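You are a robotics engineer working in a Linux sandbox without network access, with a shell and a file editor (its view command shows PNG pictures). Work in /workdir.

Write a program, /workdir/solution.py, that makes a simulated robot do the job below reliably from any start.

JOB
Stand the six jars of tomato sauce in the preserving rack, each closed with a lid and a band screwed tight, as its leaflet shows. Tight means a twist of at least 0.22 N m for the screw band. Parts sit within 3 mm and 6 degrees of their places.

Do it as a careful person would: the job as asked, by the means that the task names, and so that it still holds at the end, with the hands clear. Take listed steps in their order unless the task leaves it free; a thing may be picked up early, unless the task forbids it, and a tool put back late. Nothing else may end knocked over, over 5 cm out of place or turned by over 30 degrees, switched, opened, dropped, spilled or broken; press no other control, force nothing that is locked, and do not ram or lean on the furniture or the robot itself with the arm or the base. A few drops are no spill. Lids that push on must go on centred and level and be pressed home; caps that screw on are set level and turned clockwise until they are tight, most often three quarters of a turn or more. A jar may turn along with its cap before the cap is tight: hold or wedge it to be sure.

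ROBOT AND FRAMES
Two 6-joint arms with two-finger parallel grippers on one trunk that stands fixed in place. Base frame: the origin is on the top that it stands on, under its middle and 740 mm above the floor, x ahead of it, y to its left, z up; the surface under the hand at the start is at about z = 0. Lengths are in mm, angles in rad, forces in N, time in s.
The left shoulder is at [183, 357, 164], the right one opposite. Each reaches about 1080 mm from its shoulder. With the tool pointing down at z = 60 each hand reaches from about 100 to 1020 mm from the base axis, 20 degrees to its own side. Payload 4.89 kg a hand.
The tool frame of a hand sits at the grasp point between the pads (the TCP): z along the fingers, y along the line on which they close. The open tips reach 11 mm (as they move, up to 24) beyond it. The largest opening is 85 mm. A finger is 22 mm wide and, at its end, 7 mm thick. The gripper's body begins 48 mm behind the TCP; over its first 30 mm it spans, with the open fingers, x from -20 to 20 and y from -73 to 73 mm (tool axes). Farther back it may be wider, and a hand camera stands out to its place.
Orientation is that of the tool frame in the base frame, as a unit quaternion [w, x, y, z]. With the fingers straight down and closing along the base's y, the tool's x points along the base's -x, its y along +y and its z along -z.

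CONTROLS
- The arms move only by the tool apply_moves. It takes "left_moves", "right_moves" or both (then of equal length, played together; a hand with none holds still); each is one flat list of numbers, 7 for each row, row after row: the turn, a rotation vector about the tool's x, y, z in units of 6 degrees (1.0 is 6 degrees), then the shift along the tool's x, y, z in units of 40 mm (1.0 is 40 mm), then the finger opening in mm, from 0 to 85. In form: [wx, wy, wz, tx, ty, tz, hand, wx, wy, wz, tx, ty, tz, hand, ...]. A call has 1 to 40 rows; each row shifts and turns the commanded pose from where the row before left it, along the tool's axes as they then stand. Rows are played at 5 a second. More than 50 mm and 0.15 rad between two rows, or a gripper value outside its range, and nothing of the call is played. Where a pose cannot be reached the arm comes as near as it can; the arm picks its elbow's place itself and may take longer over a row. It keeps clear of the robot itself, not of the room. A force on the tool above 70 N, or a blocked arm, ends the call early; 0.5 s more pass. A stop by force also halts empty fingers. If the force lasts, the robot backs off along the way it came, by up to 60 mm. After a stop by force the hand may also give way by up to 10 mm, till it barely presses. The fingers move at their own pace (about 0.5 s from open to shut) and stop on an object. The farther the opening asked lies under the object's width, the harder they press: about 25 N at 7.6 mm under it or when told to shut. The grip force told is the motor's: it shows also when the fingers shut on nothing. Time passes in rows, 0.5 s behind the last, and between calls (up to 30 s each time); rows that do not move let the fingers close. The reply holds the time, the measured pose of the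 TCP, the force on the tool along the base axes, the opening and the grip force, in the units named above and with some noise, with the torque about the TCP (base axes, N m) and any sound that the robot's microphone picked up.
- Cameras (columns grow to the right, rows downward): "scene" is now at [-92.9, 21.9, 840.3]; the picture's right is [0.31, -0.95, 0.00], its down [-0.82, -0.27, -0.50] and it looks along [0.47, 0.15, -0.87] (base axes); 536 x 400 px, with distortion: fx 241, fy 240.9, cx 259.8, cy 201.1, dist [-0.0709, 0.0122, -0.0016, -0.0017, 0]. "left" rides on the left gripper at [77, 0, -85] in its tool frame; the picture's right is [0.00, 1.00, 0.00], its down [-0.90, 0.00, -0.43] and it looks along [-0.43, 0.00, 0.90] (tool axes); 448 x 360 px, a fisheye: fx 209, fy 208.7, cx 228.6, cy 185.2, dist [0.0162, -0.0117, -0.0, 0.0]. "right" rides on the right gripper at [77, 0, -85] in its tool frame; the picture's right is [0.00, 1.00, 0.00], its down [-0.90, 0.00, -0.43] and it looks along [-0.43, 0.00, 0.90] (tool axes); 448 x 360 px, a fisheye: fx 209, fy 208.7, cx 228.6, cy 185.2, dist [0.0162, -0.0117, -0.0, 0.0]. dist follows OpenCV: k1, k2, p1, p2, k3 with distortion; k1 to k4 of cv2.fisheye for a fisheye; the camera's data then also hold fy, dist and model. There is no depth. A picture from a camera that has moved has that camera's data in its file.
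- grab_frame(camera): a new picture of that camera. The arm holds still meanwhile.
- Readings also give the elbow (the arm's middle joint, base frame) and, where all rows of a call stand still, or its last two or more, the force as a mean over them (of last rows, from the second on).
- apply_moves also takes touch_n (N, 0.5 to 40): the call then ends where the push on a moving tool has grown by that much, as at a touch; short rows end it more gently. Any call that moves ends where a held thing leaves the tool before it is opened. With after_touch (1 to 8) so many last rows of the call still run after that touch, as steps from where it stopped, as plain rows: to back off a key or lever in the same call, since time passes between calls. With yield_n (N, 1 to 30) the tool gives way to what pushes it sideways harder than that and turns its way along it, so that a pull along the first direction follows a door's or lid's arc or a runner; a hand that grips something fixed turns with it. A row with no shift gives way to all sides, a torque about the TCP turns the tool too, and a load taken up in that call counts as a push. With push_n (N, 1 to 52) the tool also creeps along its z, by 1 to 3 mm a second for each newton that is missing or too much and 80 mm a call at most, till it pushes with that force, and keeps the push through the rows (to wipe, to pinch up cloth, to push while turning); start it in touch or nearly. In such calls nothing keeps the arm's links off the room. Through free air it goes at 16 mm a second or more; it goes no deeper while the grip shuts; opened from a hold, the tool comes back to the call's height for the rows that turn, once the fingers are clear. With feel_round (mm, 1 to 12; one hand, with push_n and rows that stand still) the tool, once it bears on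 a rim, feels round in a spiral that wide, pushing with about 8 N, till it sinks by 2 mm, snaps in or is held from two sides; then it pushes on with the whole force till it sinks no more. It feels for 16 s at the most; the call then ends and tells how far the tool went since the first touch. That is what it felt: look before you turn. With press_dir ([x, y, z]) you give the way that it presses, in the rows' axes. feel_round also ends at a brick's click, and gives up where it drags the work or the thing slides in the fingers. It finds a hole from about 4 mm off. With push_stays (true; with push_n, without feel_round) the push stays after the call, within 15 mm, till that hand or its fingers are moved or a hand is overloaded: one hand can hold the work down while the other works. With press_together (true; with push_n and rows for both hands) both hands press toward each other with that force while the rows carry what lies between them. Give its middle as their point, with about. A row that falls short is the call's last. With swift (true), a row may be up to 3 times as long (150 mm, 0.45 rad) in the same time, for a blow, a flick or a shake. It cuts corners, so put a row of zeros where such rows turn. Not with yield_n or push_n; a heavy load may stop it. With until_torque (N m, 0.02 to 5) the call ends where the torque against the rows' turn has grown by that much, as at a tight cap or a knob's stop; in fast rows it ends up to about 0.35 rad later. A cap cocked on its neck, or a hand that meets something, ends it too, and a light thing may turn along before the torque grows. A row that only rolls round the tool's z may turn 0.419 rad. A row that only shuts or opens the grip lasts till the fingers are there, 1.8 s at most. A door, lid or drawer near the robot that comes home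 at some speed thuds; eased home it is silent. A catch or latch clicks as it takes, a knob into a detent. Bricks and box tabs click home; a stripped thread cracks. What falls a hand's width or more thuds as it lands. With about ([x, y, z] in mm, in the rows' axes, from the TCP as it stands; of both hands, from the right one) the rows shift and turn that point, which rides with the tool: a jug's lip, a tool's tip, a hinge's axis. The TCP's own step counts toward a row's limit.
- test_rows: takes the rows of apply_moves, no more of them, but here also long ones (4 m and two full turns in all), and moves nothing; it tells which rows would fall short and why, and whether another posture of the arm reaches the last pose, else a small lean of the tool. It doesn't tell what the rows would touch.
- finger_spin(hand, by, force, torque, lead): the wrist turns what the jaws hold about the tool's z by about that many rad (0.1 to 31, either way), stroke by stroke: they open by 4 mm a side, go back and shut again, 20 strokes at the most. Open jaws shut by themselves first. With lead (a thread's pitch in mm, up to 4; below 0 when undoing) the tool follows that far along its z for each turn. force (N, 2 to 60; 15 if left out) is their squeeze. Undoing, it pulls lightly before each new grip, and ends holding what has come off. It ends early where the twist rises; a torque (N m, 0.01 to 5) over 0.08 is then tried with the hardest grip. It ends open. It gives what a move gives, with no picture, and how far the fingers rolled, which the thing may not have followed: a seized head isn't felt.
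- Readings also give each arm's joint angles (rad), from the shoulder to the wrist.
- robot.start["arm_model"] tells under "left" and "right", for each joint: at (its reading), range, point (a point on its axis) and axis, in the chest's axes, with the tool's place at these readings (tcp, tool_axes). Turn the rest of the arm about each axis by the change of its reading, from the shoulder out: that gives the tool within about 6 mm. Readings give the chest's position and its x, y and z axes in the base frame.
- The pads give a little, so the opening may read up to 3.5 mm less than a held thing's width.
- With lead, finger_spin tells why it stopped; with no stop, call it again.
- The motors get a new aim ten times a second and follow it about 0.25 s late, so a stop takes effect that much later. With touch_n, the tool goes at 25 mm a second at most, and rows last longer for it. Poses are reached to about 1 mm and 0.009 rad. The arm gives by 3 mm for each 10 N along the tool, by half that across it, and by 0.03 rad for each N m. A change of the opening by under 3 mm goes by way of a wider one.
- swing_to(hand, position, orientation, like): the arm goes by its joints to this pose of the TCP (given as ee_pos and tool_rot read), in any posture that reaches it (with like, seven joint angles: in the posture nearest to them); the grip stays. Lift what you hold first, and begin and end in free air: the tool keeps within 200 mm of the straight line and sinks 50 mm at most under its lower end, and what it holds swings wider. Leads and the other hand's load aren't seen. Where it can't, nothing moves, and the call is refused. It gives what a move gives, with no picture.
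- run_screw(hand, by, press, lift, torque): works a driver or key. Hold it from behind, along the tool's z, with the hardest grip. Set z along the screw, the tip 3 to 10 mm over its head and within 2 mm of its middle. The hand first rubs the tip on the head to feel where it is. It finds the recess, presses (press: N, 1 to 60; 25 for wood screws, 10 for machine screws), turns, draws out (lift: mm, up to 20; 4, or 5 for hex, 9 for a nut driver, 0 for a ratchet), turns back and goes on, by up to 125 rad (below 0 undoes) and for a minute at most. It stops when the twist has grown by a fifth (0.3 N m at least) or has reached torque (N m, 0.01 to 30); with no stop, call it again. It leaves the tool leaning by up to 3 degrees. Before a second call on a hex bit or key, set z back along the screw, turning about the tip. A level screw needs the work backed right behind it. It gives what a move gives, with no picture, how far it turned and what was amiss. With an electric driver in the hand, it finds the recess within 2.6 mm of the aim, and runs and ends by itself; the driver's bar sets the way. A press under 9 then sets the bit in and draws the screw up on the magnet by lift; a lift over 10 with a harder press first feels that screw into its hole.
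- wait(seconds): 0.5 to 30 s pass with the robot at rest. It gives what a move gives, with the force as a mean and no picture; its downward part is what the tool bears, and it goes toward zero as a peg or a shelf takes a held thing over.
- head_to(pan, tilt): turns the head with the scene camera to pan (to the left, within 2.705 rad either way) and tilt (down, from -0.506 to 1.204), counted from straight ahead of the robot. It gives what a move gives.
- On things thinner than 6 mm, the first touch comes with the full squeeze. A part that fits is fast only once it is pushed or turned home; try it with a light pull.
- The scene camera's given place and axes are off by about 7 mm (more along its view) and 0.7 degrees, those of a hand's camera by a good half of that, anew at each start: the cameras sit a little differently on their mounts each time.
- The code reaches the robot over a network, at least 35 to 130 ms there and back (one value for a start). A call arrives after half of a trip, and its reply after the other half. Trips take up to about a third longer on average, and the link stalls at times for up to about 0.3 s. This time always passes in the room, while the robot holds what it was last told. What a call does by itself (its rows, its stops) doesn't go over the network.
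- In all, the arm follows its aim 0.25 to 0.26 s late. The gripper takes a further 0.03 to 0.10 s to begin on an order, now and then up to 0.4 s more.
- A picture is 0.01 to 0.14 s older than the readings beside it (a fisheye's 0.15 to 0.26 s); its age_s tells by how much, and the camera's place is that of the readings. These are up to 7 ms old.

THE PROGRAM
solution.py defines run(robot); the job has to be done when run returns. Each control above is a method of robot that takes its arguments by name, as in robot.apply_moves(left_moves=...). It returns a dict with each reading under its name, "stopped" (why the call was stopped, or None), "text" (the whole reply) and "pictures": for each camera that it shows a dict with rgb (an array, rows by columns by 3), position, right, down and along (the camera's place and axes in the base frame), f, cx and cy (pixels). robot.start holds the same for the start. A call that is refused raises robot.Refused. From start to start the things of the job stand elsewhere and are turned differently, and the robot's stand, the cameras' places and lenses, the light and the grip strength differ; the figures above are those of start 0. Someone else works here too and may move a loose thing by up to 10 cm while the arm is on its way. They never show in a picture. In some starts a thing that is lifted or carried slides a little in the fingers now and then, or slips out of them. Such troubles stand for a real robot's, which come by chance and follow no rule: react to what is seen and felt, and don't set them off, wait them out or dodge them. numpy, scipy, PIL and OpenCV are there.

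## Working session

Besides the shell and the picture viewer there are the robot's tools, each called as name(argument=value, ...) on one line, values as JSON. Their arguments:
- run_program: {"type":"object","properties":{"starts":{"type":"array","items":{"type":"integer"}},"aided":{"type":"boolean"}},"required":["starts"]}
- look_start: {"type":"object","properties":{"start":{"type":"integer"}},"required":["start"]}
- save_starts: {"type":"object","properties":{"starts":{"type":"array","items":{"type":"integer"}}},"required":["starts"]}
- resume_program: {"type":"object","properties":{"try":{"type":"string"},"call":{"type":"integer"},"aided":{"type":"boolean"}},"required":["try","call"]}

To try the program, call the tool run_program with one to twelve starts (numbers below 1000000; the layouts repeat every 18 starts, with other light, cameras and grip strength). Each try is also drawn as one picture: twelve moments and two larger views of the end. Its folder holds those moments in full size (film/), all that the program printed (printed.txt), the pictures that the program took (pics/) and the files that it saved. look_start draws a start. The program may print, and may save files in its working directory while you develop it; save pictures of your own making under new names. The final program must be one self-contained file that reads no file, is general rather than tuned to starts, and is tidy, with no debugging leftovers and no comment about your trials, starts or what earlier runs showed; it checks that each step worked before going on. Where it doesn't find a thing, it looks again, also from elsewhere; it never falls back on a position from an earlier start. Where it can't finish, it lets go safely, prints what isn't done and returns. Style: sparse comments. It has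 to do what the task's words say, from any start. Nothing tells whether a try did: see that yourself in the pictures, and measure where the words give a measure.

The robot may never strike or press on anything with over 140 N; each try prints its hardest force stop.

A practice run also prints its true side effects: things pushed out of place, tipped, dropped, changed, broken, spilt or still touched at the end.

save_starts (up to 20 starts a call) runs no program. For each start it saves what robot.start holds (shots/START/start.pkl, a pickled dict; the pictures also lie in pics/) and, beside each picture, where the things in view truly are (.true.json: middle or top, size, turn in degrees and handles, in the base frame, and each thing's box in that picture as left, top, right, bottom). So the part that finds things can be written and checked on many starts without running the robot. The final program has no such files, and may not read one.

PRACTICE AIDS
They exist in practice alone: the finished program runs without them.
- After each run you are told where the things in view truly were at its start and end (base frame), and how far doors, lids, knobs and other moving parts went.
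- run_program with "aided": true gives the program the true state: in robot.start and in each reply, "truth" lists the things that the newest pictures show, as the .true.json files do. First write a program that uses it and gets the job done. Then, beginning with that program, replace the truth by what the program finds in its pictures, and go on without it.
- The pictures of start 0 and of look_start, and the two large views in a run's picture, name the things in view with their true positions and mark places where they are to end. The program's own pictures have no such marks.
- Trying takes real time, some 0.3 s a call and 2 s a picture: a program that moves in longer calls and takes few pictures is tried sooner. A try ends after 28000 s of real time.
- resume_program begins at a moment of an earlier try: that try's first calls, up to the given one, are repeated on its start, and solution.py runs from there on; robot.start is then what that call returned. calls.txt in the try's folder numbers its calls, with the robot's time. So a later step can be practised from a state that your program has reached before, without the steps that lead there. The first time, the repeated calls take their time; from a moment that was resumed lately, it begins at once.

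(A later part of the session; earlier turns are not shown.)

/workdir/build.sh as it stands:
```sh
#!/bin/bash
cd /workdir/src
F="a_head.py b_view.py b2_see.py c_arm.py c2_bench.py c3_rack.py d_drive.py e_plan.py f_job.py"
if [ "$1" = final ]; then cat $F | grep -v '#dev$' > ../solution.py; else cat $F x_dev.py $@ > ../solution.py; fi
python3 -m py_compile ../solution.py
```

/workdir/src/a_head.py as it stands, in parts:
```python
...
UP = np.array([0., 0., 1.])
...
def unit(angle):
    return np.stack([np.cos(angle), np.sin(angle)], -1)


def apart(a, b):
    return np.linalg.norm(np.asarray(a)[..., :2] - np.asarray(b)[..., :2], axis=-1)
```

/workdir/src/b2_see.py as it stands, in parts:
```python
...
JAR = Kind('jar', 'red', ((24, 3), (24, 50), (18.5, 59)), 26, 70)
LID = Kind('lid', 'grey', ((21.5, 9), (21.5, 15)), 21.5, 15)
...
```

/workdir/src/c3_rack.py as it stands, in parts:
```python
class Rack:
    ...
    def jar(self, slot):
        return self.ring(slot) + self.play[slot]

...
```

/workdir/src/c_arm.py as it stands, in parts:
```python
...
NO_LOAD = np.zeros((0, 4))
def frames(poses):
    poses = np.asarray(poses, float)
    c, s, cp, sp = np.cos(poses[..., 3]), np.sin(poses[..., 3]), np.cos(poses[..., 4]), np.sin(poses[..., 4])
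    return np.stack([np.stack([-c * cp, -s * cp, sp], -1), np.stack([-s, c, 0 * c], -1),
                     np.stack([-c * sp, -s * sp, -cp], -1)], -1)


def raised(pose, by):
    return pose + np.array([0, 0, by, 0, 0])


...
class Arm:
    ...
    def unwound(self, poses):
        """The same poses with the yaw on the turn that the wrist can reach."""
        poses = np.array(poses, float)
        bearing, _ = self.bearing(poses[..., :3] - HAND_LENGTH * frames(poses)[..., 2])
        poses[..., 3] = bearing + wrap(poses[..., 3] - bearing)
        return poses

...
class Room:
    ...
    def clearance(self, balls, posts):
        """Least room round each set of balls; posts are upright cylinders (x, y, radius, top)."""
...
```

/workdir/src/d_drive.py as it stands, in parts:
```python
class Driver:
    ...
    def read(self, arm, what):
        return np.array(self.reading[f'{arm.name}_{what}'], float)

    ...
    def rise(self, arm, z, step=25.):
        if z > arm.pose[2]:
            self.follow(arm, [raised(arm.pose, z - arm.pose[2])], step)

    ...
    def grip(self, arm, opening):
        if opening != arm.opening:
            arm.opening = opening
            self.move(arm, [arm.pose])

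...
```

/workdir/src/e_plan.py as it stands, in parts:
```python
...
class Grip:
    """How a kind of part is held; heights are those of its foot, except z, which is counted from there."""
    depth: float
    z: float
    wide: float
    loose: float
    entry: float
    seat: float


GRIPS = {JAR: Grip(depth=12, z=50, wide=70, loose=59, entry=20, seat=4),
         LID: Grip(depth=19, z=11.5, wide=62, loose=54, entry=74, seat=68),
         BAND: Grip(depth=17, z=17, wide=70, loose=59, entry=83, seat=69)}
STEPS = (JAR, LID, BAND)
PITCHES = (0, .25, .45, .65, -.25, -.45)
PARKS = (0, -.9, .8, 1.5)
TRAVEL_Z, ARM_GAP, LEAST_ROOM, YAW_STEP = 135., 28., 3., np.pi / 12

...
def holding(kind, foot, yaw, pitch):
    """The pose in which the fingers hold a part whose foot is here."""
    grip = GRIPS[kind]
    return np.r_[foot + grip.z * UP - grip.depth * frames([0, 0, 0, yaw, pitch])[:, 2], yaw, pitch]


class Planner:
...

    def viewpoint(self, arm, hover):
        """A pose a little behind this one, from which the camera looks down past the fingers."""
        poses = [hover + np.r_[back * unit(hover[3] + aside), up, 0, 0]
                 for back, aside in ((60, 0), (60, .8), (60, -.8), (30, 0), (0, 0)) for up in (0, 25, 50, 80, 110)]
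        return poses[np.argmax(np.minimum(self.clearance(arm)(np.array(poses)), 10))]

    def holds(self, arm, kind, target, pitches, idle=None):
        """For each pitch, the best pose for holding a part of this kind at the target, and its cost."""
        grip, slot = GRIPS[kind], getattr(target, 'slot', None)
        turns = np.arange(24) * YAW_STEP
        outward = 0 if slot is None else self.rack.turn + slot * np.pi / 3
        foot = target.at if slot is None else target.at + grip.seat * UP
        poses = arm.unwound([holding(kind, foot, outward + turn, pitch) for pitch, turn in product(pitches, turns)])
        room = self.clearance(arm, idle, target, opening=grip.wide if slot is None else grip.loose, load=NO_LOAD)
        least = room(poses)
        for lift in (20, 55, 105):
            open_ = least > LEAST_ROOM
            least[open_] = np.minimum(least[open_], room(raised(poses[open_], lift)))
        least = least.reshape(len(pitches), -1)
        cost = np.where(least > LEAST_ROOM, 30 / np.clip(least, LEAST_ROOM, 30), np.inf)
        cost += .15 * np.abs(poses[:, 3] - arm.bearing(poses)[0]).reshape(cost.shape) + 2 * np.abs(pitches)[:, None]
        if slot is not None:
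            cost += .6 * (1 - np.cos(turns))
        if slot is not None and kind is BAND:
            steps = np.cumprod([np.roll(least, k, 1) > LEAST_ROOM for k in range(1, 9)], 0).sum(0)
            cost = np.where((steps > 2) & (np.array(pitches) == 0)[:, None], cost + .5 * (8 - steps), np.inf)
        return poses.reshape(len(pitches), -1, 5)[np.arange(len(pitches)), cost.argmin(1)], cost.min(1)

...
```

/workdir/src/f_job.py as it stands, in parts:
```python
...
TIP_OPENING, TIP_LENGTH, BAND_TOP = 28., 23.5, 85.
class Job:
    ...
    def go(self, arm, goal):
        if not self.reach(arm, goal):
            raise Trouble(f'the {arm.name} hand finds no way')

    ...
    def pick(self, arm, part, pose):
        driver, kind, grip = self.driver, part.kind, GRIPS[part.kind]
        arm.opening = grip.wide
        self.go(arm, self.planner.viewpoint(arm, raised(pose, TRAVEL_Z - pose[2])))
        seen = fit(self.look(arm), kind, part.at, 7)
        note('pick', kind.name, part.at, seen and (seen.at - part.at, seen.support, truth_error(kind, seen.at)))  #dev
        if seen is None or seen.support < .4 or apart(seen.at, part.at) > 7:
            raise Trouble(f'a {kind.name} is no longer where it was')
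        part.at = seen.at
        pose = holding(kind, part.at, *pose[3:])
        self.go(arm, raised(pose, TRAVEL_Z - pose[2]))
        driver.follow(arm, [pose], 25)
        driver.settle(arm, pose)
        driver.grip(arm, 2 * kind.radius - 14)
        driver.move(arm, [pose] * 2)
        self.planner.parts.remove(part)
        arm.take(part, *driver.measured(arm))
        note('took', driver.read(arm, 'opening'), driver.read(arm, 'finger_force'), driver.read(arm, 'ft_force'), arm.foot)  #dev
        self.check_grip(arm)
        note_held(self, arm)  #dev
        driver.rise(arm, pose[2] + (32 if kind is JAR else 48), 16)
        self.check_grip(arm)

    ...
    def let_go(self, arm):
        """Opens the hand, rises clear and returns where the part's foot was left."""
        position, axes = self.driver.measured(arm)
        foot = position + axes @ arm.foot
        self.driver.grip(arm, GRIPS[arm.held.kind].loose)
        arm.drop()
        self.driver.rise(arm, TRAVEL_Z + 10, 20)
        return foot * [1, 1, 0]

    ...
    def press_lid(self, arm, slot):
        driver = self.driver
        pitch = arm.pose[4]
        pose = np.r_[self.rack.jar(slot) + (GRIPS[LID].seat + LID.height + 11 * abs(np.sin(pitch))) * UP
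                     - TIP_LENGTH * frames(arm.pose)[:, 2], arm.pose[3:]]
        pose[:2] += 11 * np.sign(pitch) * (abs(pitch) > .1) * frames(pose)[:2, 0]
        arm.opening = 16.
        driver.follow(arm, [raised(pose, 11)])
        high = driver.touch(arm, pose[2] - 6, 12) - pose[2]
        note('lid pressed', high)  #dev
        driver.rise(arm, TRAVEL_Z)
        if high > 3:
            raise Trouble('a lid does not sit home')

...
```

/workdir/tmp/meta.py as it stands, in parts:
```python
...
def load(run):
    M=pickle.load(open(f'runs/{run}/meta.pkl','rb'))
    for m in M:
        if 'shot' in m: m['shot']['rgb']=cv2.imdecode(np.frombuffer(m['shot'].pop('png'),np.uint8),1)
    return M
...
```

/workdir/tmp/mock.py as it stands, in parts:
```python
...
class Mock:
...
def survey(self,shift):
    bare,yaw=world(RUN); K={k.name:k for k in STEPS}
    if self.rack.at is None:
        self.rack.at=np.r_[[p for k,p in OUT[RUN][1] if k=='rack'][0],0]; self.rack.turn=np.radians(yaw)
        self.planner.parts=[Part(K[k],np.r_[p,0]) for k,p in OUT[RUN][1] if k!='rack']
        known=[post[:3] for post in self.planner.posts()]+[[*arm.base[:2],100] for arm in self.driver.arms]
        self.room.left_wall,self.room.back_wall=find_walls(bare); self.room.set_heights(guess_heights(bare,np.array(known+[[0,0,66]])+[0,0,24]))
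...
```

```bash
cd /workdir; cat > tmp/hard.py <<'E'
import sys; sys.argv=sys.argv[:1]
exec(open('tmp/mock.py').read().split("V=len(sys.argv)")[0]); V=0
for n,xy in(('13',(157,485)),('3',(67,297)),('0',(107,549)),('3',(153,284))):
    RUN='012_start'+n if n!='0' else '011_start0'
    J=Job(Mock(pickle.load(open('shots/%s/start.pkl'%n,'rb')))); J.survey(0); P=J.planner
    part=min(P.parts,key=lambda p:apart(p.at,xy)); P.parts=[p for p in P.parts if p.kind is not JAR or p is part]
    for arm in J.driver.arms:
        for park in PARKS:
            idle=P.idle(arm,park)
            if idle is None or (arm.name=='left' and park): continue
            room=P.clearance(arm,idle,part,opening=70.,load=NO_LOAD); out=[]
            for pitch in(-.9,-.65,-.45,0,.25,.45,.65,.8,.95,1.1,1.3):
                poses=arm.unwound([holding(JAR,part.at,y,pitch) for y in np.arange(48)*np.pi/24])
                r=np.min([room(raised(poses,l)) for l in(0,20,55)],0); r2=np.minimum(r,room(raised(poses,105)))
                out.append('%.2f:%d/%d'%(pitch,r.max(),r2.max()))
            print(n,xy,arm.name,park,*out)
E
python3 tmp/hard.py; python3 tmp/mock.py 3 v | grep "no route" | head -3
```

```text
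13 (157, 485) left 0 -0.90:10/0 -0.65:-1/-7 -0.45:-18/-22 0.00:-99/-99 0.25:-99/-99 0.45:-23/-23 0.65:-2/-7 0.80:6/-1 0.95:10/0 1.10:11/2 1.30:13/5
13 (157, 485) right 0 -0.90:-12/-16 -0.65:-16/-16 -0.45:-23/-27 0.00:-99/-99 0.25:-45/-48 0.45:-23/-27 0.65:-16/-16 0.80:-12/-16 0.95:-15/-15 1.10:-15/-15 1.30:-15/-15
13 (157, 485) right -0.9 -0.90:-12/-16 -0.65:-16/-16 -0.45:-23/-27 0.00:-99/-99 0.25:-45/-48 0.45:-23/-27 0.65:-16/-16 0.80:-12/-16 0.95:-15/-15 1.10:-15/-15 1.30:-15/-15
13 (157, 485) right 0.8 -0.90:-15/-26 -0.65:-34/-34 -0.45:-67/-76 0.00:-99/-99 0.25:-84/-91 0.45:-67/-76 0.65:-34/-34 0.80:-17/-26 0.95:-19/-26 1.10:-16/-26 1.30:-15/-25
13 (157, 485) right 1.5 -0.90:-86/-86 -0.65:-83/-83 -0.45:-83/-89 0.00:-99/-99 0.25:-79/-79 0.45:-83/-89 0.65:-83/-83 0.80:-83/-83 0.95:-85/-85 1.10:-83/-83 1.30:-73/-88
3 (67, 297) left 0 -0.90:15/-1 -0.65:-16/-27 -0.45:-38/-44 0.00:-99/-99 0.25:-99/-99 0.45:-59/-60 0.65:-23/-30 0.80:8/-10 0.95:15/4 1.10:11/1 1.30:12/0
3 (67, 297) right 0 -0.90:-57/-81 -0.65:-66/-85 -0.45:-74/-90 0.00:-99/-99 0.25:-85/-92 0.45:-76/-90 0.65:-81/-85 0.80:-67/-85 0.95:-55/-86 1.10:-49/-82 1.30:-44/-75
3 (67, 297) right -0.9 -0.90:4/0 -0.65:6/0 -0.45:-1/-1 0.00:-33/-33 0.25:-38/-38 0.45:-25/-25 0.65:-9/-9 0.80:5/0 0.95:-3/-3 1.10:-6/-6 1.30:-10/-10
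0 (107, 549) left 0 -0.90:27/19 -0.65:19/11 -0.45:2/-1 0.00:-99/-99 0.25:-57/-57 0.45:-2/-2 0.65:18/11 0.80:25/16 0.95:28/20 1.10:30/20 1.30:26/23
0 (107, 549) right 0 -0.90:-23/-27 -0.65:-35/-36 -0.45:-62/-66 0.00:-99/-99 0.25:-99/-99 0.45:-62/-66 0.65:-35/-36 0.80:-23/-30 0.95:-22/-26 1.10:-22/-26 1.30:-30/-30
0 (107, 549) right -0.9 -0.90:-23/-27 -0.65:-35/-36 -0.45:-62/-66 0.00:-99/-99 0.25:-99/-99 0.45:-62/-66 0.65:-35/-36 0.80:-23/-30 0.95:-22/-26 1.10:-22/-26 1.30:-30/-30
0 (107, 549) right 0.8 -0.90:-66/-66 -0.65:-84/-84 -0.45:-88/-89 0.00:-99/-99 0.25:-99/-99 0.45:-88/-89 0.65:-84/-84 0.80:-62/-86 0.95:-66/-66 1.10:-57/-57 1.30:-43/-43
0 (107, 549) right 1.5 -0.90:-67/-67 -0.65:-70/-70 -0.45:-66/-70 0.00:-99/-99 0.25:-99/-99 0.45:-66/-66 0.65:-70/-70 0.80:-67/-67 0.95:-69/-69 1.10:-67/-67 1.30:-69/-69
3 (153, 284) left 0 -0.90:52/43 -0.65:45/33 -0.45:26/23 0.00:-99/-99 0.25:-4/-5 0.45:14/7 0.65:41/33 0.80:50/40 0.95:53/44 1.10:54/45 1.30:40/37
3 (153, 284) right 0 -0.90:6/-8 -0.65:6/-9 -0.45:-10/-10 0.00:-43/-43 0.25:-47/-47 0.45:-31/-33 0.65:-17/-18 0.80:1/-9 0.95:6/-8 1.10:6/-8 1.30:7/-7
3 (153, 284) right -0.9 -0.90:30/30 -0.65:47/47 -0.45:48/48 0.00:22/22 0.25:19/19 0.45:29/29 0.65:47/47 0.80:50/50 0.95:50/50 1.10:34/34 1.30:30/30
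no route left [158.95 279.61 91.55 -0.79 0.65] [408.39 -98.13 93.55 -0.70 0.65] [34.55 14.96] None
```

```bash
cd /workdir; python3 - <<'E'
s=open('src/e_plan.py').read()
s=s.replace("""    seat: float

""","""    seat: float
    steepest_on_bench: float
    steepest_in_rack: float

""",1)
s=s.replace("entry=20, seat=4)","entry=20, seat=4, steepest_on_bench=1, steepest_in_rack=.7)").replace("entry=74, seat=68)","entry=74, seat=68, steepest_on_bench=.7, steepest_in_rack=.5)").replace("entry=83, seat=69)","entry=83, seat=69, steepest_on_bench=1, steepest_in_rack=0)")
s=s.replace("PITCHES = (0, .25, .45, .65, -.25, -.45)","PITCHES = (0, .25, .45, .65, .95, -.25, -.45, -.65, -.9)")
s=s.replace("""    return np.r_[foot + grip.z * UP - grip.depth * frames([0, 0, 0, yaw, pitch])[:, 2], yaw, pitch]""",
"""    z = max(grip.z, 4 + (FINGER_TIP - grip.depth) * np.cos(pitch) + FINGER_SIDE * abs(np.sin(pitch)))
    return np.r_[foot + z * UP - grip.depth * frames([0, 0, 0, yaw, pitch])[:, 2], yaw, pitch]""")
s=s.replace("TRAVEL_Z, ARM_GAP","FINGER_TIP, FINGER_SIDE = 22., 11.\nTRAVEL_Z, ARM_GAP")
s=s.replace("""        for lift in (20, 55, 105):
""","""        steepest = grip.steepest_on_bench if slot is None else grip.steepest_in_rack
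        least[np.abs(poses[:, 4]) > steepest] = 0
        for lift in (20, 55):
""")
s=s.replace("np.where((steps > 2) & (np.array(pitches) == 0)[:, None], cost","np.where(steps > 2, cost")
s=s.replace('''    def viewpoint(self, arm, hover):
        """A pose a little behind this one, from which the camera looks down past the fingers."""
        poses = [hover + np.r_[back * unit(hover[3] + aside), up, 0, 0]
                 for back, aside in ((60, 0), (60, .8), (60, -.8), (30, 0), (0, 0)) for up in (0, 25, 50, 80, 110)]
''','''    def hover(self, arm, pose):
        """The pose above this one, at travelling height if there is room."""
        poses = np.array([raised(pose, lift) for lift in np.linspace(55, max(TRAVEL_Z - pose[2], 55), 6)])
        return poses[np.cumprod(self.clearance(arm)(poses[1:]) > 8).sum()]

    def viewpoint(self, arm, hover):
        """A pose a little behind this one, from which the camera looks down past the fingers."""
        back = 60 if arm.held else np.clip(60 - 110 * hover[4], 0, 60)
        poses = [hover + np.r_[back * share * unit(hover[3] + aside), up, 0, 0]
                 for share, aside in ((1, 0), (1, .8), (1, -.8), (.5, 0), (0, 0)) for up in (0, 25, 50, 80, 110)]
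''')
open('src/e_plan.py','w').write(s)
s=open('src/f_job.py').read()
s=s.replace("self.planner.viewpoint(arm, raised(pose, TRAVEL_Z - pose[2]))","self.planner.viewpoint(arm, self.planner.hover(arm, pose))")
s=s.replace("self.go(arm, raised(pose, TRAVEL_Z - pose[2]))","self.go(arm, self.planner.hover(arm, pose))")
s=s.replace("""        self.driver.rise(arm, TRAVEL_Z + 10, 20)
""","""        self.driver.rise(arm, self.planner.hover(arm, arm.pose)[2], 20)
""")
s=s.replace("""        pitch = arm.pose[4]
        pose = np.r_[self.rack.jar(slot) + (GRIPS[LID].seat + LID.height + 11 * abs(np.sin(pitch))) * UP
                     - TIP_LENGTH * frames(arm.pose)[:, 2], arm.pose[3:]]
        pose[:2] += 11 * np.sign(pitch) * (abs(pitch) > .1) * frames(pose)[:2, 0]
""","""        corner = frames(arm.pose) @ [-FINGER_SIDE * np.sign(round(arm.pose[4], 1)), 0, TIP_LENGTH]
        pose = np.r_[self.rack.jar(slot) + (GRIPS[LID].seat + LID.height) * UP - corner, arm.pose[3:]]
""")
s=s.replace("""        driver.rise(arm, TRAVEL_Z)
        if high""","""        driver.rise(arm, pose[2] + 35)
        if high""")
open('src/f_job.py','w').write(s)
E
./build.sh; export OMP_NUM_THREADS=1; (timeout 560 python3 tmp/mock.py 0,2,5,1,10,11,13 > tmp/o1.txt 2>&1 &  timeout 560 python3 tmp/mock.py 14,16,17,3,6,7,8,9 > tmp/o2.txt 2>&1; wait); cat tmp/o1.txt tmp/o2.txt | grep -v "^All six"
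```

```text
0 597s cpu 20 L L L L L+0.65 L+0.65 L L L L L L+0.25 L/2.4 L/2.4 L/2.4 L/2.4 L/2.4 L/2.4
2 642s cpu 14 R R R R R L+0.45 L L L L R R+0.25 R/2.4 R/2.4 R/2.4 R/2.4 R-0.25* R/2.4 R-0.45* R/2.4
5 631s cpu 26 L L L L L NR L+0.45 L L L L L L+0.45 L/2.4 L/2.2 L/2.4 L/2.4 R(-0.9)/2.4 R-0.65* L/2.4
1 663s cpu 28 L L L NR L L-0.25 L+0.25 L L L L L-0.25 L+0.25 L/2.4 L/2.1 L/2.4 L/2.4 L* R(-0.9)/2.4 L* R(-0.9)/2.4
10 607s cpu 13 R R R R L+0.25 L+0.45 L L L L L R-0.45 R/2.4 R/2.4 R/2.4 L/2.4 L/2.4 L/2.4
11 617s cpu 16 R R L L L L+0.65 L L L L L L+0.45 L/2.4 L/2.3 L/2.4 L/2.4 L/2.4 L-0.45* L/2.4
13 608s cpu 21 L L L NR L L+0.65 L+0.95* L L L L L L L L/2.4 L/2.4 L/2.4 L/2.1 L/2.4 L/2.4
14 632s cpu 20 R R L L+0.25 L+0.45 L+0.25 L L L L L R R/2.4 R/2.4 L/2.4 L/2.4 L-0.45* L/2.2 L+0.25* L/2.4
16 640s cpu 15 R R R R R L L L L L R R-0.45 R/2.4 R/2.4 R/2.4 R/2.4 R(-0.9)/2.4 R-0.45* R/2.4
17 647s cpu 17 R R R L L+0.25 L+0.25 L L L L L R R/2.4 L/2.4 L/2.4 L(-0.9)/2.4 L-0.25* L/2.4 L+0.25* L/2.4
3 626s cpu 19 R R L L+0.25 L+0.65 NR R(-0.9)-0.65 R R R R R+0.25 R+0.25 R/2.4 R/2.4 R/2.4 R/2.4 L(-0.9)/2.4 L+0.25* L/2.4
6 631s cpu 16 R R R R R L+0.65 L L L R R R+0.25 R/2.4 R/2.4 R/2.4 L/2.1 L-0.25* L/2.4 L+0.45* L/2.4
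7 625s cpu 16 R L L L L L-0.25 L L L L L L-0.25 L/2.1 L/2.4 L/2.4 L/2.4 L/2.4 L+0.65* R/2.4
8 613s cpu 18 R R R L L L-0.45 L L L L L L-0.45 L/2.4 L/2.4 L/2.3 L/2.4 L/2.4 L+0.25* L/2.2
9 630s cpu 21 R R R L L L+0.45 L L L L L L L/2.4 L/2.4 L/2.4 L(-0.9)/2.3 L+0.45* L/2.4 L+0.45* L/2.4
```

run_program(starts=[0,2,10], aided=true)

```text
start 0: the program ran to its end; ended at 843 s after 676 calls; force stops 0; side effects: cn lid4 is still touched; picture: runs/013_start0/film.png
truly, at the start (base frame, mm): preserving rack middle [381.0, 253.0, 52.0], turned -84.0 degrees; sauce jar middle [426.0, 538.0, 35.0], turned -74.0 degrees; jar lid middle [413.0, 0.0, 8.0], turned -2.0 degrees; sauce jar middle [213.0, 394.0, 35.0], turned 19.0 degrees; jar lid middle [194.0, 232.0, 8.0], turned -125.0 degrees; sauce jar middle [570.0, 617.0, 35.0], turned -170.0 degrees; jar lid middle [369.0, 100.0, 8.0], turned -85.0 degrees; sauce jar middle [318.0, 581.0, 35.0], turned 2.0 degrees; jar lid middle [257.0, -100.0, 8.0], turned 98.0 degrees; sauce jar middle [107.0, 550.0, 35.0], turned 172.0 degrees; jar lid middle [522.0, -55.0, 8.0], turned 15.0 degrees; sauce jar middle [619.0, 513.0, 35.0], turned 8.0 degrees; jar lid middle [393.0, -161.0, 8.0], turned -91.0 degrees; screw band middle [357.0, 709.0, 11.0], turned 159.0 degrees; screw band middle [446.0, 696.0, 11.0], turned 32.0 degrees; screw band middle [466.0, 447.0, 11.0], turned 110.0 degrees
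truly, at the end (base frame, mm): preserving rack middle [380.0, 273.0, 52.0], turned -91.0 degrees; sauce jar middle [439.0, 306.0, 39.0], turned -106.0 degrees; jar lid middle [439.0, 241.0, 76.0], turned -1.0 degrees; sauce jar middle [320.0, 241.0, 39.0], turned -66.0 degrees; jar lid middle [194.0, 232.0, 8.0], turned -125.0 degrees; sauce jar middle [439.0, 240.0, 39.0], turned 85.0 degrees; jar lid middle [438.0, 306.0, 76.0], turned -10.0 degrees; sauce jar middle [321.0, 308.0, 39.0], turned 93.0 degrees; jar lid middle [321.0, 309.0, 76.0], turned -105.0 degrees; sauce jar middle [381.0, 340.0, 39.0], turned -144.0 degrees; jar lid middle [381.0, 398.0, 180.0], turned 44.0 degrees; sauce jar middle [379.0, 207.0, 39.0], turned -160.0 degrees; screw band middle [357.0, 709.0, 11.0], turned 159.0 degrees; screw band middle [446.0, 696.0, 11.0], turned 32.0 degrees; screw band middle [466.0, 447.0, 11.0], turned 110.0 degrees; screw band middle [78.0, 82.0, 11.0], turned 108.0 degrees
the left arm was stopped: stopped in row 8 (left hand): the held thing left the tool; the commanded pose is now the measured one; looking again
no place in the rack is found for the lid; looking again
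no place in the rack is found for the lid; looking again
the right arm was stopped: stopped in row 7 (right hand): the held thing left the tool; the commanded pose is now the measured one; looking again
the right arm was stopped: right hand out of reach, approached as far as the arm can; looking again
Giving up: the right arm was stopped: right hand out of reach, approached as far as the arm can
Giving up: the right arm was stopped: right hand out of reach, approached as far as the arm can
Not done: 3 lids not fitted, 6 bands not fitted, 6 bands not tight

start 2: the program ran to its end; ended at 966 s after 743 calls; force stops 3, the hardest at 70 N; side effects: none; picture: runs/013_start2/film.png
truly, at the start (base frame, mm): preserving rack middle [310.0, -51.0, 52.0], turned 12.0 degrees; sauce jar middle [272.0, 111.0, 35.0], turned -92.0 degrees; jar lid middle [475.0, -142.0, 8.0], turned 25.0 degrees; sauce jar middle [433.0, 140.0, 35.0], turned 2.0 degrees; jar lid middle [64.0, -153.0, 8.0], turned 156.0 degrees; sauce jar middle [522.0, 325.0, 35.0], turned -176.0 degrees; jar lid middle [346.0, -256.0, 8.0], turned 79.0 degrees; sauce jar middle [317.0, 202.0, 35.0], turned 1.0 degrees; jar lid middle [291.0, -423.0, 8.0], turned -107.0 degrees; sauce jar middle [126.0, 152.0, 35.0], turned -26.0 degrees; jar lid middle [231.0, -220.0, 8.0], turned 51.0 degrees; sauce jar middle [495.0, -57.0, 35.0], turned 2.0 degrees; jar lid middle [475.0, -278.0, 8.0], turned -145.0 degrees; screw band middle [223.0, 302.0, 11.0], turned -57.0 degrees; screw band middle [432.0, 383.0, 11.0], turned 9.0 degrees; screw band middle [465.0, 226.0, 11.0], turned 30.0 degrees
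truly, at the end (base frame, mm): preserving rack middle [319.0, -51.0, 52.0], turned 13.0 degrees; sauce jar middle [338.0, 16.0, 39.0], turned -168.0 degrees; jar lid middle [383.0, -36.0, 76.0], turned 23.0 degrees; sauce jar middle [384.0, -36.0, 39.0], turned -31.0 degrees; jar lid middle [252.0, -67.0, 76.0], turned -131.0 degrees; sauce jar middle [271.0, 0.0, 39.0], turned -88.0 degrees; jar lid middle [338.0, 16.0, 75.0], turned 92.0 degrees; sauce jar middle [252.0, -67.0, 39.0], turned 119.0 degrees; jar lid middle [270.0, 0.0, 76.0], turned 176.0 degrees; sauce jar middle [299.0, -115.0, 39.0], turned -58.0 degrees; jar lid middle [299.0, -115.0, 76.0], turned -72.0 degrees; sauce jar middle [366.0, -101.0, 39.0], turned -101.0 degrees; jar lid middle [366.0, -100.0, 76.0], turned 35.0 degrees; screw band middle [223.0, 302.0, 11.0], turned -57.0 degrees; screw band middle [432.0, 383.0, 11.0], turned 9.0 degrees; screw band middle [338.0, 16.0, 74.0], turned -133.0 degrees
no place in the rack is found for the lid; looking again
the right arm was stopped: stopped in row 6 (right hand): the held thing left the tool; the commanded pose is now the measured one; looking again
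the right arm was stopped: stopped in row 2 (right hand): the force on the tool passed its limit at 70 N (the readings are from after the stop); the commanded pose is now the measured one; looking again
the right arm was stopped: stopped in row 1 (right hand): the force on the tool passed its limit at 70 N (the readings are from after the stop); the commanded pose is now the measured one; looking again
the right arm was stopped: stopped in row 1 (right hand): the force on the tool passed its limit at 70 N (the readings are from after the stop); the commanded pose is now the measured one; looking again
Giving up: the right arm was stopped: stopped in row 1 (right hand): the force on the tool passed its limit at 70 N (the readings are from after the stop); the commanded pose is now the measured one
Not done: 4 bands not fitted, 5 bands not tight

start 10: the program ran to its end; ended at 1153 s after 879 calls; force stops 1, the hardest at 70 N; side effects: none; picture: runs/013_start10/film.png
truly, at the start (base frame, mm): preserving rack middle [333.0, 50.0, 52.0], turned -97.0 degrees; sauce jar middle [137.0, 220.0, 35.0], turned -60.0 degrees; jar lid middle [496.0, -129.0, 8.0], turned 171.0 degrees; sauce jar middle [237.0, 387.0, 35.0], turned -163.0 degrees; jar lid middle [345.0, -109.0, 8.0], turned -96.0 degrees; sauce jar middle [477.0, 216.0, 35.0], turned -90.0 degrees; jar lid middle [422.0, -137.0, 8.0], turned -93.0 degrees; sauce jar middle [223.0, 243.0, 35.0], turned -76.0 degrees; jar lid middle [151.0, -309.0, 8.0], turned 180.0 degrees; sauce jar middle [345.0, 282.0, 35.0], turned -39.0 degrees; jar lid middle [276.0, -126.0, 8.0], turned -100.0 degrees; sauce jar middle [466.0, 310.0, 35.0], turned -156.0 degrees; jar lid middle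 [379.0, -219.0, 8.0], turned -133.0 degrees; screw band middle [361.0, 370.0, 11.0], turned -117.0 degrees; screw band middle [346.0, 477.0, 11.0], turned 165.0 degrees; screw band middle [504.0, 393.0, 11.0], turned 109.0 degrees
truly, at the end (base frame, mm): preserving rack middle [341.0, 47.0, 52.0], turned -99.0 degrees; sauce jar middle [392.0, 4.0, 39.0], turned -24.0 degrees; jar lid middle [402.0, 70.0, 76.0], turned 109.0 degrees; sauce jar middle [279.0, 24.0, 39.0], turned -2.0 degrees; jar lid middle [332.0, -18.0, 76.0], turned -133.0 degrees; sauce jar middle [403.0, 71.0, 39.0], turned -153.0 degrees; jar lid middle [391.0, 3.0, 76.0], turned -114.0 degrees; sauce jar middle [349.0, 114.0, 39.0], turned 19.0 degrees; jar lid middle [286.0, 88.0, 76.0], turned 87.0 degrees; sauce jar middle [286.0, 89.0, 39.0], turned 26.0 degrees; jar lid middle [278.0, 24.0, 75.0], turned 27.0 degrees; sauce jar middle [331.0, -18.0, 39.0], turned 80.0 degrees; jar lid middle [350.0, 115.0, 75.0], turned 158.0 degrees; screw band middle [349.0, 114.0, 74.0], turned -56.0 degrees; screw band middle [346.0, 477.0, 11.0], turned 165.0 degrees; screw band middle [504.0, 393.0, 11.0], turned 109.0 degrees
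the lid is not held as it should be; looking again
the rack is not to be seen; looking again
the right arm was stopped: stopped in row 6 (right hand): the held thing left the tool; the commanded pose is now the measured one; looking again
the right arm was stopped: stopped in row 6 (right hand): the held thing left the tool; the commanded pose is now the measured one; looking again
the right arm was stopped: stopped in row 6 (right hand): the force on the tool passed its limit at 70 N (the readings are from after the stop); the commanded pose is now the measured one; looking again
Giving up: the right arm was stopped: stopped in row 6 (right hand): the force on the tool passed its limit at 70 N (the readings are from after the stop); the commanded pose is now the measured one
Giving up: the right arm was stopped: stopped in row 3 (right hand): the held thing left the tool; the commanded pose is now the measured one
Not done: 3 bands not fitted, 4 bands not tight
```

```bash
cd /workdir; ls runs/013_start0; cut -c1-210 runs/013_start0/log.txt | grep -v settle | head -150
```

```text
calls.txt
film
film.png
log.txt
meta.pkl
pics
printed.txt
solution.py
42 c34 p7 survey 8 840.0 790.0 [382.14 251.93 0.00] -23.6 (6 6 6) [0.01 0.01 -0.01 1.58 0.97 -4.59] [-0.00 0.00 0.00 -2.50 0.09 5.78]
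42 c34 p7 transfer left 0 4.93 [426.39 537.55 62.00 0.79 0.00] Place(at=array([437.27, 292.57,   0.  ]), slot=1)
52 c40 p8 pick jar [426.39 537.55 0.00] ([-1.22 1.28 0.00] 0.828 [-0.83 0.83])
61 c49 p8 took 51.9 24.6 [-1.20 -1.40 1.10] [0.18 0.00 62.10]
62 c51 p9 held ([0.10 1.07] 0.5)
67 c56 p10 held ([0.42 1.23] 0.578)
67 c56 p10 ring 0.613 0.357
67 c56 p10 seat 1 [437.27 292.57 66.00 0.37 0.00] [493.14 314.47 96.00 0.37 0.00] ([-1.50 5.25 0.00] [-0.64 4.56])
73 c61 p10 touch stopped in row 4 (left hand): the force on the tool changed by as much as was asked; the commanded pose now lies on the row's line, as far along as the tool got [436.30 297.90 81.90] [0.30 0.50
77 c62 p10 STOPPED stopped in row 3 (left hand): it sank and bears again, or is held from two sides; the commanded pose is now the measured one
77 c62 p10 felt clock: 77.0
left_ee_pos: [436.3, 295.6, 66.1]
left_tool_rot: [0.0, -0.186, 0.983, 0.001]
left_ft_force: [-2.2, 0.4, 3.1]
left_mean force: [-0.24, -0.79, 3.24]
left_ft_torque: [-0.09, 0.05, -0.01]
left_opening: 51.9
left_finger_force: 24.7
left_joint angles: [-0.024, 0.0, 0.0, 2.37, 2.368, 1.573, 0.349]
left_elbow: [58.6, 412.7, 587.4]
right_ee_pos: [358.8, -287.8, 681.4]
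right_tool_rot: [-0.001, -0.002, 1.0, 0.0]
right_ft_force: [0.3, -0.8, -0.6]
right_mean force: [-0.03, -0.05, 0.03]
right_ft_torque: [0.0, 0.01, -0.02]
right_opening: 85.3
right_finger_force: 0.0
right_joint angles: [-0.007, -0.014, 0.0, 0.562, 0.548, 1.571, -0.01]
right_elbow: [56.0, -417.5, 587.9]
left joints allow a turn about the tool's z of: [3.316, -2.618]
the left tool went since the first touch: [0.0, -2.1, -15.9]
chest position: [0.0, -0.0, 164.0]
chest axes: [[1.0, 0.0, 0.0], [0.0, 1.0, 0.0], [0.0, 0.0, 1.0]]
head pan, tilt: [0.316, 1.049]
stopped in row 3 (left hand): it sank and bears again, or is held from two sides; the commanded pose is now the measured one
78 c63 p10 touch stopped in row 2 (left hand): the force on the tool changed by as much as was asked; the commanded pose now lies on the row's line, as far along as the tool got [436.20 295.60 66.10] [-0.50 -0.
78 c63 p10 lowered 0.00098 [0.26 -2.29 0.00]
82 c67 p11 after jar ([-1.29 0.74] 0.422) [0.01 0.66]
82 c67 p11 transfer left 0 4.02 [318.27 580.86 62.00 1.05 0.00] Place(at=array([319.37, 279.35,   0.  ]), slot=3)
86 c71 p12 pick jar [318.27 580.86 0.00] ([-0.83 0.59 0.00] 0.875 [-0.56 0.45])
92 c77 p12 took 51.1 25.3 [-0.20 0.20 1.60] [0.14 -0.00 62.50]
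93 c79 p13 held ([-0.11 0.87] 0.516)
97 c82 p13 STOPPED stopped in row 8 (left hand): the held thing left the tool; the commanded pose is now the measured one
97 c82 p13 TROUBLE the left arm was stopped: stopped in row 8 (left hand): the held thing left the tool; the commanded pose is now the measured one
140 c116 p21 survey 8 840.0 790.0 [379.95 253.78 0.00] -23.4 (5 6 6) [0.01 0.01 -0.01 1.58 0.97 -4.59] [-0.00 0.00 0.00 -2.50 0.09 5.78]
140 c116 p21 transfer left 0 5.39 [311.41 555.80 62.00 1.05 0.00] Place(at=array([317.08, 280.98,   0.  ]), slot=3)
149 c122 p22 pick jar [311.41 555.80 0.00] ([-1.15 0.78 0.00] 0.891 [-0.73 0.57])
158 c131 p22 took 51.5 24.5 [-0.20 -1.00 0.40] [0.02 0.00 62.70]
159 c133 p23 held ([-0.21 1.14] 0.578)
165 c138 p24 held ([-0.66 1.07] 0.5)
165 c138 p24 ring 0.675 0.272
165 c138 p24 seat 3 [317.08 280.98 66.00 2.47 0.00] [270.06 318.25 96.00 2.47 0.00] ([0.25 -0.50 0.00] [-0.62 0.72])
174 c146 p24 touch stopped in row 8 (left hand): the force on the tool changed by as much as was asked; the commanded pose now lies on the row's line, as far along as the tool got [318.10 280.80 66.50] [-0.40 -
174 c146 p24 lowered -0.2 [0.79 0.31 -0.20]
178 c150 p25 after jar ([-0.36 -0.45] 0.453) [0.04 -0.05]
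178 c150 p25 transfer left 0 4.63 [570.29 618.44 62.00 0.79 0.00] Place(at=array([442.81, 226.57,   0.  ]), slot=0)
183 c154 p26 pick jar [570.29 618.44 0.00] ([-1.43 -0.84 0.00] 0.875 [-1.15 0.60])
189 c160 p26 took 51.3 24.7 [0.40 -0.30 0.70] [-0.68 0.00 62.20]
190 c162 p27 held ([-0.18 1.42] 0.625)
198 c167 p28 held ([5.94 3.27] 0.25)
198 c167 p28 ring 0.62 0.384
198 c167 p28 seat 0 [442.81 226.57 66.00 -0.93 0.00] [478.58 178.40 96.00 -0.93 0.00] ([1.75 3.50 0.00] [0.51 2.84])
206 c175 p28 touch stopped in row 2 (left hand): the force on the tool changed by as much as was asked; the commanded pose now lies on the row's line, as far along as the tool got [443.80 230.50 86.80] [0.50 -1
210 c176 p28 STOPPED stopped in row 3 (left hand): it sank and bears again, or is held from two sides; the commanded pose is now the measured one
210 c176 p28 felt clock: 209.8
left_ee_pos: [444.7, 229.4, 72.4]
left_tool_rot: [0.001, 0.446, 0.895, 0.0]
left_ft_force: [-0.8, 0.5, -0.2]
left_mean force: [0.24, -1.72, 2.57]
left_ft_torque: [-0.02, -0.01, 0.01]
left_opening: 50.9
left_finger_force: 25.0
left_joint angles: [0.141, 0.063, 0.0, 2.281, 2.346, 1.569, -0.784]
left_elbow: [88.4, 409.3, 588.6]
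right_ee_pos: [359.8, -287.9, 679.1]
right_tool_rot: [0.001, -0.002, 1.0, -0.002]
right_ft_force: [0.7, 0.7, -0.6]
right_mean force: [-0.13, 0.08, 0.11]
right_ft_torque: [0.02, -0.04, 0.0]
right_opening: 85.3
right_finger_force: 0.0
right_joint angles: [-0.003, -0.023, 0.0, 0.583, 0.562, 1.574, -0.007]
right_elbow: [53.1, -412.3, 589.1]
left joints allow a turn about the tool's z of: [2.269, -3.84]
the left tool went since the first touch: [0.7, -1.2, -14.1]
chest position: [0.0, -0.0, 164.0]
chest axes: [[1.0, 0.0, 0.0], [0.0, 1.0, 0.0], [0.0, 0.0, 1.0]]
head pan, tilt: [0.316, 1.049]
stopped in row 3 (left hand): it sank and bears again, or is held from two sides; the commanded pose is now the measured one
211 c177 p28 touch stopped in row 2 (left hand): the force on the tool changed by as much as was asked; the commanded pose now lies on the row's line, as far along as the tool got [444.60 229.40 72.40] [-0.40 -
211 c177 p28 lowered 6.2 [0.44 -1.22 6.20]
214 c181 p29 after jar ([0.79 0.78] 0.469) [0.06 -0.31]
214 c181 p29 transfer left 0 6.45 [219.51 391.23 59.55 -0.26 0.65] Place(at=array([324.95, 212.93,   0.  ]), slot=4)
219 c185 p30 pick jar [212.50 393.11 0.00] ([0.89 1.06 0.00] 0.906 [0.39 0.18])
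226 c192 p30 took 51.3 24.9 [0.60 -0.20 1.50] [-29.92 0.00 52.02]
227 c194 p31 held ([3.63 -2.36] 0.25)
233 c199 p32 held ([-0.41 0.76] 0.469)
233 c199 p32 ring 0.555 0.266
233 c199 p32 seat 4 [323.89 205.75 63.55 -1.72 0.65] [315.13 146.39 93.55 -1.72 0.65] ([3.00 -2.75 0.00] [0.66 -2.59])
241 c207 p32 touch stopped in row 4 (left hand): the force on the tool changed by as much as was asked; the commanded pose now lies on the row's line, as far along as the tool got [326.10 202.00 77.80] [0.10 0.
260 c208 p32 felt clock: 259.8
left_ee_pos: [321.1, 223.2, 63.7]
left_tool_rot: [-0.206, 0.716, 0.621, 0.243]
left_ft_force: [2.5, -4.2, 7.2]
left_mean force: [-0.75, -2.61, 4.81]
left_ft_torque: [0.0, -0.05, 0.01]
left_opening: 51.3
left_finger_force: 24.6
left_joint angles: [0.634, 0.105, 0.0, 2.327, 2.094, 2.136, -0.981]
left_elbow: [94.8, 390.8, 587.3]
right_ee_pos: [359.7, -288.0, 679.2]
right_tool_rot: [0.001, -0.002, 1.0, -0.002]
right_ft_force: [-0.1, 0.9, -0.3]
right_mean force: [-0.02, 0.02, -0.03]
right_ft_torque: [-0.02, -0.04, 0.0]
right_opening: 85.3
right_finger_force: 0.1
right_joint angles: [-0.003, -0.023, 0.0, 0.583, 0.562, 1.574, -0.007]
right_elbow: [51.1, -412.4, 587.1]
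left joints allow a turn about the tool's z of: [1.92, -4.014]
the left tool went since the first touch: [-6.3, 11.1, -0.2]
chest position: [0.0, -0.0, 164.0]
chest axes: [[1.0, 0.0, 0.0001], [0.0, 1.0, 0.0], [-0.0001, 0.0, 1.0]]
head pan, tilt: [0.316, 1.049]
261 c209 p32 touch stopped in row 2 (left hand): the force on the tool changed by as much as was asked; the commanded pose now lies on the row's line, as far along as the tool got [321.30 223.60 63.70] [2.40 -2
261 c209 p32 lowered 0.185 [-5.53 21.00 0.18]
265 c213 p33 after jar ([0.02 -0.56] 1) [-0.20 -0.80]
265 c213 p33 transfer left 0 9.63 [620.68 517.84 60.81 1.31 0.45] Place(at=array([372.07, 321.82,   0.  ]), slot=2)
272 c217 p34 pick jar [619.33 512.79 0.00] ([-1.51 0.09 0.00] 0.891 [-1.18 -0.12])
281 c226 p34 took 52 25 [0.10 -0.10 3.80] [-22.44 -0.00 57.80]
282 c228 p35 held ([0.15 1.24] 0.609)
288 c233 p36 held ([0.35 1.35] 0.719)
288 c233 p36 ring 0.186 0.134
288 c233 p36 seat 2 [371.47 327.01 64.81 1.69 0.45] [364.58 386.61 94.81 1.69 0.45] False
294 c238 p37 rack found [381.71 265.82 0.00] -28.2
299 c242 p38 held ([0.36 -0.39] 0.531)
299 c242 p38 ring 0.579 0.297
299 c242 p38 seat 5 [384.03 192.14 64.81 -1.54 0.45] [385.91 132.17 94.81 -1.54 0.45] ([2.00 -1.00 0.00] [2.67 -1.15])
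308 c250 p38 touch stopped in row 3 (left hand): the force on the tool changed by as much as was asked; the commanded pose now lies on the row's line, as far along as the tool got [385.20 192.00 82.30] [0.00 -0
326 c251 p38 felt clock: 326.4
left_ee_pos: [379.3, 208.4, 69.1]
left_tool_rot: [-0.156, 0.675, 0.705, 0.152]
left_ft_force: [2.7, -6.6, -0.7]
left_mean force: [-0.72, -2.48, 5.0]
left_ft_torque: [-0.24, -0.04, -0.03]
left_opening: 51.5
left_finger_force: 24.5
left_joint angles: [0.471, 0.127, 0.0, 2.222, 2.126, 1.953, -1.012]
left_elbow: [104.1, 389.7, 587.1]
right_ee_pos: [359.7, -287.9, 679.2]
```

```bash
cd /workdir; cat > lg.sh <<'E'
#!/bin/bash
grep -E '^[0-9]+ c' runs/$1/log.txt | grep -vE "${2:- (settle|touch|felt|took|after|ring|below) }" | sed -E 's/stopped in row [0-9]+ \((left|right) hand\): //; s/; the commanded.*measured one//; s/ 0\.00\]/]/g; s/Place\(at=array\(//; s/,  *0\. *\]\),//; s/the force on the tool changed.*tool got/T/' | cut -c1-150
E
chmod +x lg.sh; ./lg.sh 013_start0 | sed -n '41,200p' | grep -v " held (" 
```

```text
299 c242 p38 seat 5 [384.03 192.14 64.81 -1.54 0.45] [385.91 132.17 94.81 -1.54 0.45] ([2.00 -1.00] [2.67 -1.15])
327 c252 p38 lowered 3.69 [-6.82 16.88 3.69]
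332 c256 p39 transfer left 0 10.8 [111.73 554.93 59.55 0.79 0.65] [379.56, 334.29 slot=2)
338 c260 p40 pick jar [106.60 549.79] ([-0.06 1.02] 0.938 [-0.47 0.81])
351 c273 p42 seat 2 [379.33 341.55 63.55 1.60 0.65] [377.45 401.52 93.55 1.60 0.65] False
358 c278 p43 rack found [379.21 278.04] -30
364 c282 p44 seat 2 [379.21 353.80 63.55 1.57 0.65] [379.21 413.80 93.55 1.57 0.65] ([-1.00 2.50] [-0.79 1.54])
383 c291 p44 STOPPED it sank and bears again, or is held from two sides
384 c292 p44 lowered 0.129 [2.69 -9.90 0.13]
388 c296 p45 transfer left 0 3.67 [369.56 99.88 30.50 -0.79] [379.21, 209.54 slot=5)
394 c300 p46 pick lid [369.56 99.88] ([0.71 0.61] 1 [1.27 0.49])
410 c316 p48 seat 5 [379.21 209.54 98.50 -1.57] [379.21 149.54 118.50 -1.57] False
416 c321 p49 rack found [378.36 272.36] -31.6
420 c325 p50 seat 1 [438.62 304.94 98.50 0.50] [491.39 333.48 118.50 0.50] ([-0.67 2.38] [-1.06 0.32])
427 c331 p50 lowered 0.303 [0.47 -0.27 0.30]
433 c335 p50 lid pressed 0.6
435 c338 p51 transfer left 0 4.14 [412.80 -0.63 30.50 -0.52] [376.45, 203.88 slot=5)
439 c342 p52 pick lid [412.80 -0.63] ([0.43 1.08] 1 [0.22 0.45])
456 c358 p54 seat 5 [376.45 203.88 98.50 -1.60] [374.77 143.91 118.50 -1.60] False
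462 c363 p55 rack found [378.57 272.81] -31.8
466 c367 p56 seat 0 [436.79 236.71 98.50 -0.56] [487.79 205.09 118.50 -0.56] ([1.96 3.94] [-0.25 0.65])
474 c374 p56 lowered 0.4 [0.67 -0.23 0.40]
480 c378 p56 lid pressed 0.7
482 c381 p57 transfer left 0 5 [256.73 -100.79 30.50 -1.05] [318.21, 240.44 slot=4)
487 c385 p58 pick lid [256.73 -100.79] ([0.86 0.70] 1 [0.59 -0.09])
501 c398 p60 seat 4 [318.21 240.44 98.50 -2.65] [265.33 212.08 118.50 -2.65] False
508 c403 p61 rack found [379.05 272.72] -32
515 c407 p62 seat 4 [318.57 240.56 98.50 -2.65] [265.59 212.39 118.50 -2.65] False
523 c412 p63 rack found [378.62 272.78] -32.2
529 c416 p64 seat 4 [318.03 240.83 98.50 -2.66] [264.95 212.85 118.50 -2.66] False
537 c421 p65 rack found [379.00 272.74] -32.2
537 c421 p65 TROUBLE no place in the rack is found for the lid
545 c427 p65 lowered 0.3 [0.24 0.19 0.30]
590 c463 p73 survey 8 840.0 790.0 [378.42 273.07] -33.2 (0 4 6) [0.01 0.01 -0.01 1.58 0.97 -4.59] [-0.00 0.00 0.00 -2.50 0.09 5.78]
590 c463 p73 transfer right 0 4.24 [459.99 120.40 30.50 0.79] [374.6 , 204.68 slot=5)
595 c467 p74 pick lid [459.99 120.40] ([0.52 0.47] 1 [0.50 0.87])
614 c483 p76 seat 5 [374.60 204.68 98.50 3.61] [321.04 177.63 118.50 3.61] False
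615 c484 p76 no route right [322.00 178.20 198.90 3.60 -0.00] [422.36 336.31 270.00 0.96] [94.88 -99.00] None
615 c484 p76 no route right [322.00 178.20 198.90 3.60 -0.00] [422.36 336.31 270.00 0.96] [94.88 -99.00] None
615 c484 p76 no route right [322.00 178.20 198.90 3.60 -0.00] [422.36 336.31 270.00 0.96] [94.88 -99.00] None
620 c488 p77 rack found [379.59 273.68] -28.4
624 c492 p78 seat 3 [319.33 306.26 98.50 2.65] [266.55 334.80 168.50 2.65] ([0.78 1.28] [-0.89 0.55])
630 c497 p78 lowered -0.00245 [-0.09 1.26 -0.00]
636 c501 p78 lid pressed 0.7
638 c504 p79 transfer right 0 5.09 [521.99 -55.22 30.50 0.52] [381.5 , 205.21 slot=5)
643 c508 p80 pick lid [521.99 -55.22] ([0.65 0.33] 1 [0.64 0.11])
660 c521 p82 seat 5 [381.50 205.21 98.50 3.69] [330.39 173.77 118.50 3.69] False
662 c522 p82 no route right [332.00 171.10 201.30 3.69 -0.01] [423.58 336.88 270.00 0.96] [94.89 -99.00] None
662 c522 p82 no route right [332.00 171.10 201.30 3.69 -0.01] [423.58 336.88 270.00 0.96] [94.89 -99.00] None
662 c522 p82 no route right [332.00 171.10 201.30 3.69 -0.01] [423.58 336.88 270.00 0.96] [94.89 -99.00] None
667 c526 p83 rack found [379.21 273.25] -28.6
670 c530 p84 seat 2 [377.53 341.73 98.50 1.60] [376.07 401.71 118.50 1.60] False
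672 c531 p84 no route right [376.20 399.60 199.30 1.60 -0.00] [423.19 336.45 270.00 0.96] [-99.00 -99.00] None
672 c531 p84 no route right [376.20 399.60 199.30 1.60 -0.00] [423.19 336.45 270.00 0.96] [-99.00 -99.00] None
672 c531 p84 no route right [376.20 399.60 199.30 1.60 -0.00] [423.19 336.45 270.00 0.96] [-99.00 -99.00] None
675 c535 p85 rack found [378.91 273.52] -27.6
679 c539 p86 seat 2 [376.04 341.96 98.50 1.61] [373.53 401.91 118.50 1.61] False
681 c540 p86 no route right [375.30 401.80 199.70 1.61 -0.01] [422.86 336.74 270.00 0.96] [-99.00 -99.00] None
681 c540 p86 no route right [375.30 401.80 199.70 1.61 -0.01] [422.86 336.74 270.00 0.96] [-99.00 -99.00] None
681 c540 p86 no route right [375.30 401.80 199.70 1.61 -0.01] [422.86 336.74 270.00 0.96] [-99.00 -99.00] None
684 c544 p87 rack found [378.92 273.42] -28.4
684 c544 p87 TROUBLE no place in the rack is found for the lid
694 c552 p87 lowered 0.198 [-0.47 0.28 0.20]
744 c592 p96 survey 9 840.0 790.0 [377.01 271.91] -1.2 (0 3 6) [0.01 0.01 -0.01 1.58 0.97 -4.59] [-0.00 0.00 0.00 -2.50 0.09 5.78]
744 c592 p96 transfer right 0 3.98 [259.42 159.34 30.50 1.05] [341.52, 213.32 slot=4)
749 c596 p97 pick lid [259.42 159.34] ([0.39 0.74] 1 [0.81 0.08])
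763 c610 p98 STOPPED the held thing left the tool
763 c610 p98 TROUBLE the right arm was stopped: the held thing left the tool
810 c648 p107 survey 9 840.0 790.0 [376.67 271.73] -1.8 (0 3 6) [0.01 0.01 -0.01 1.58 0.97 -4.59] [-0.00 0.00 0.00 -2.50 0.09 5.78]
810 c648 p107 transfer right 0 3.94 [281.91 153.10 30.50 1.05] [340.57, 213.51 slot=4)
815 c652 p108 pick lid [281.91 153.10] ([0.88 0.65] 1 [0.79 0.74])
829 c665 p110 seat 4 [340.57 213.51 98.50 -1.08] [368.93 160.63 118.50 -1.08] False
836 c670 p111 rack found [380.04 273.69] -30.8
840 c674 p112 seat 2 [381.00 342.18 98.50 1.56] [381.84 402.18 118.50 1.56] False
842 c675 p112 TROUBLE the right arm was stopped: right hand out of reach, approached as far as the arm can
843 c676 p112 end real 959.7 cpu 24.9
```

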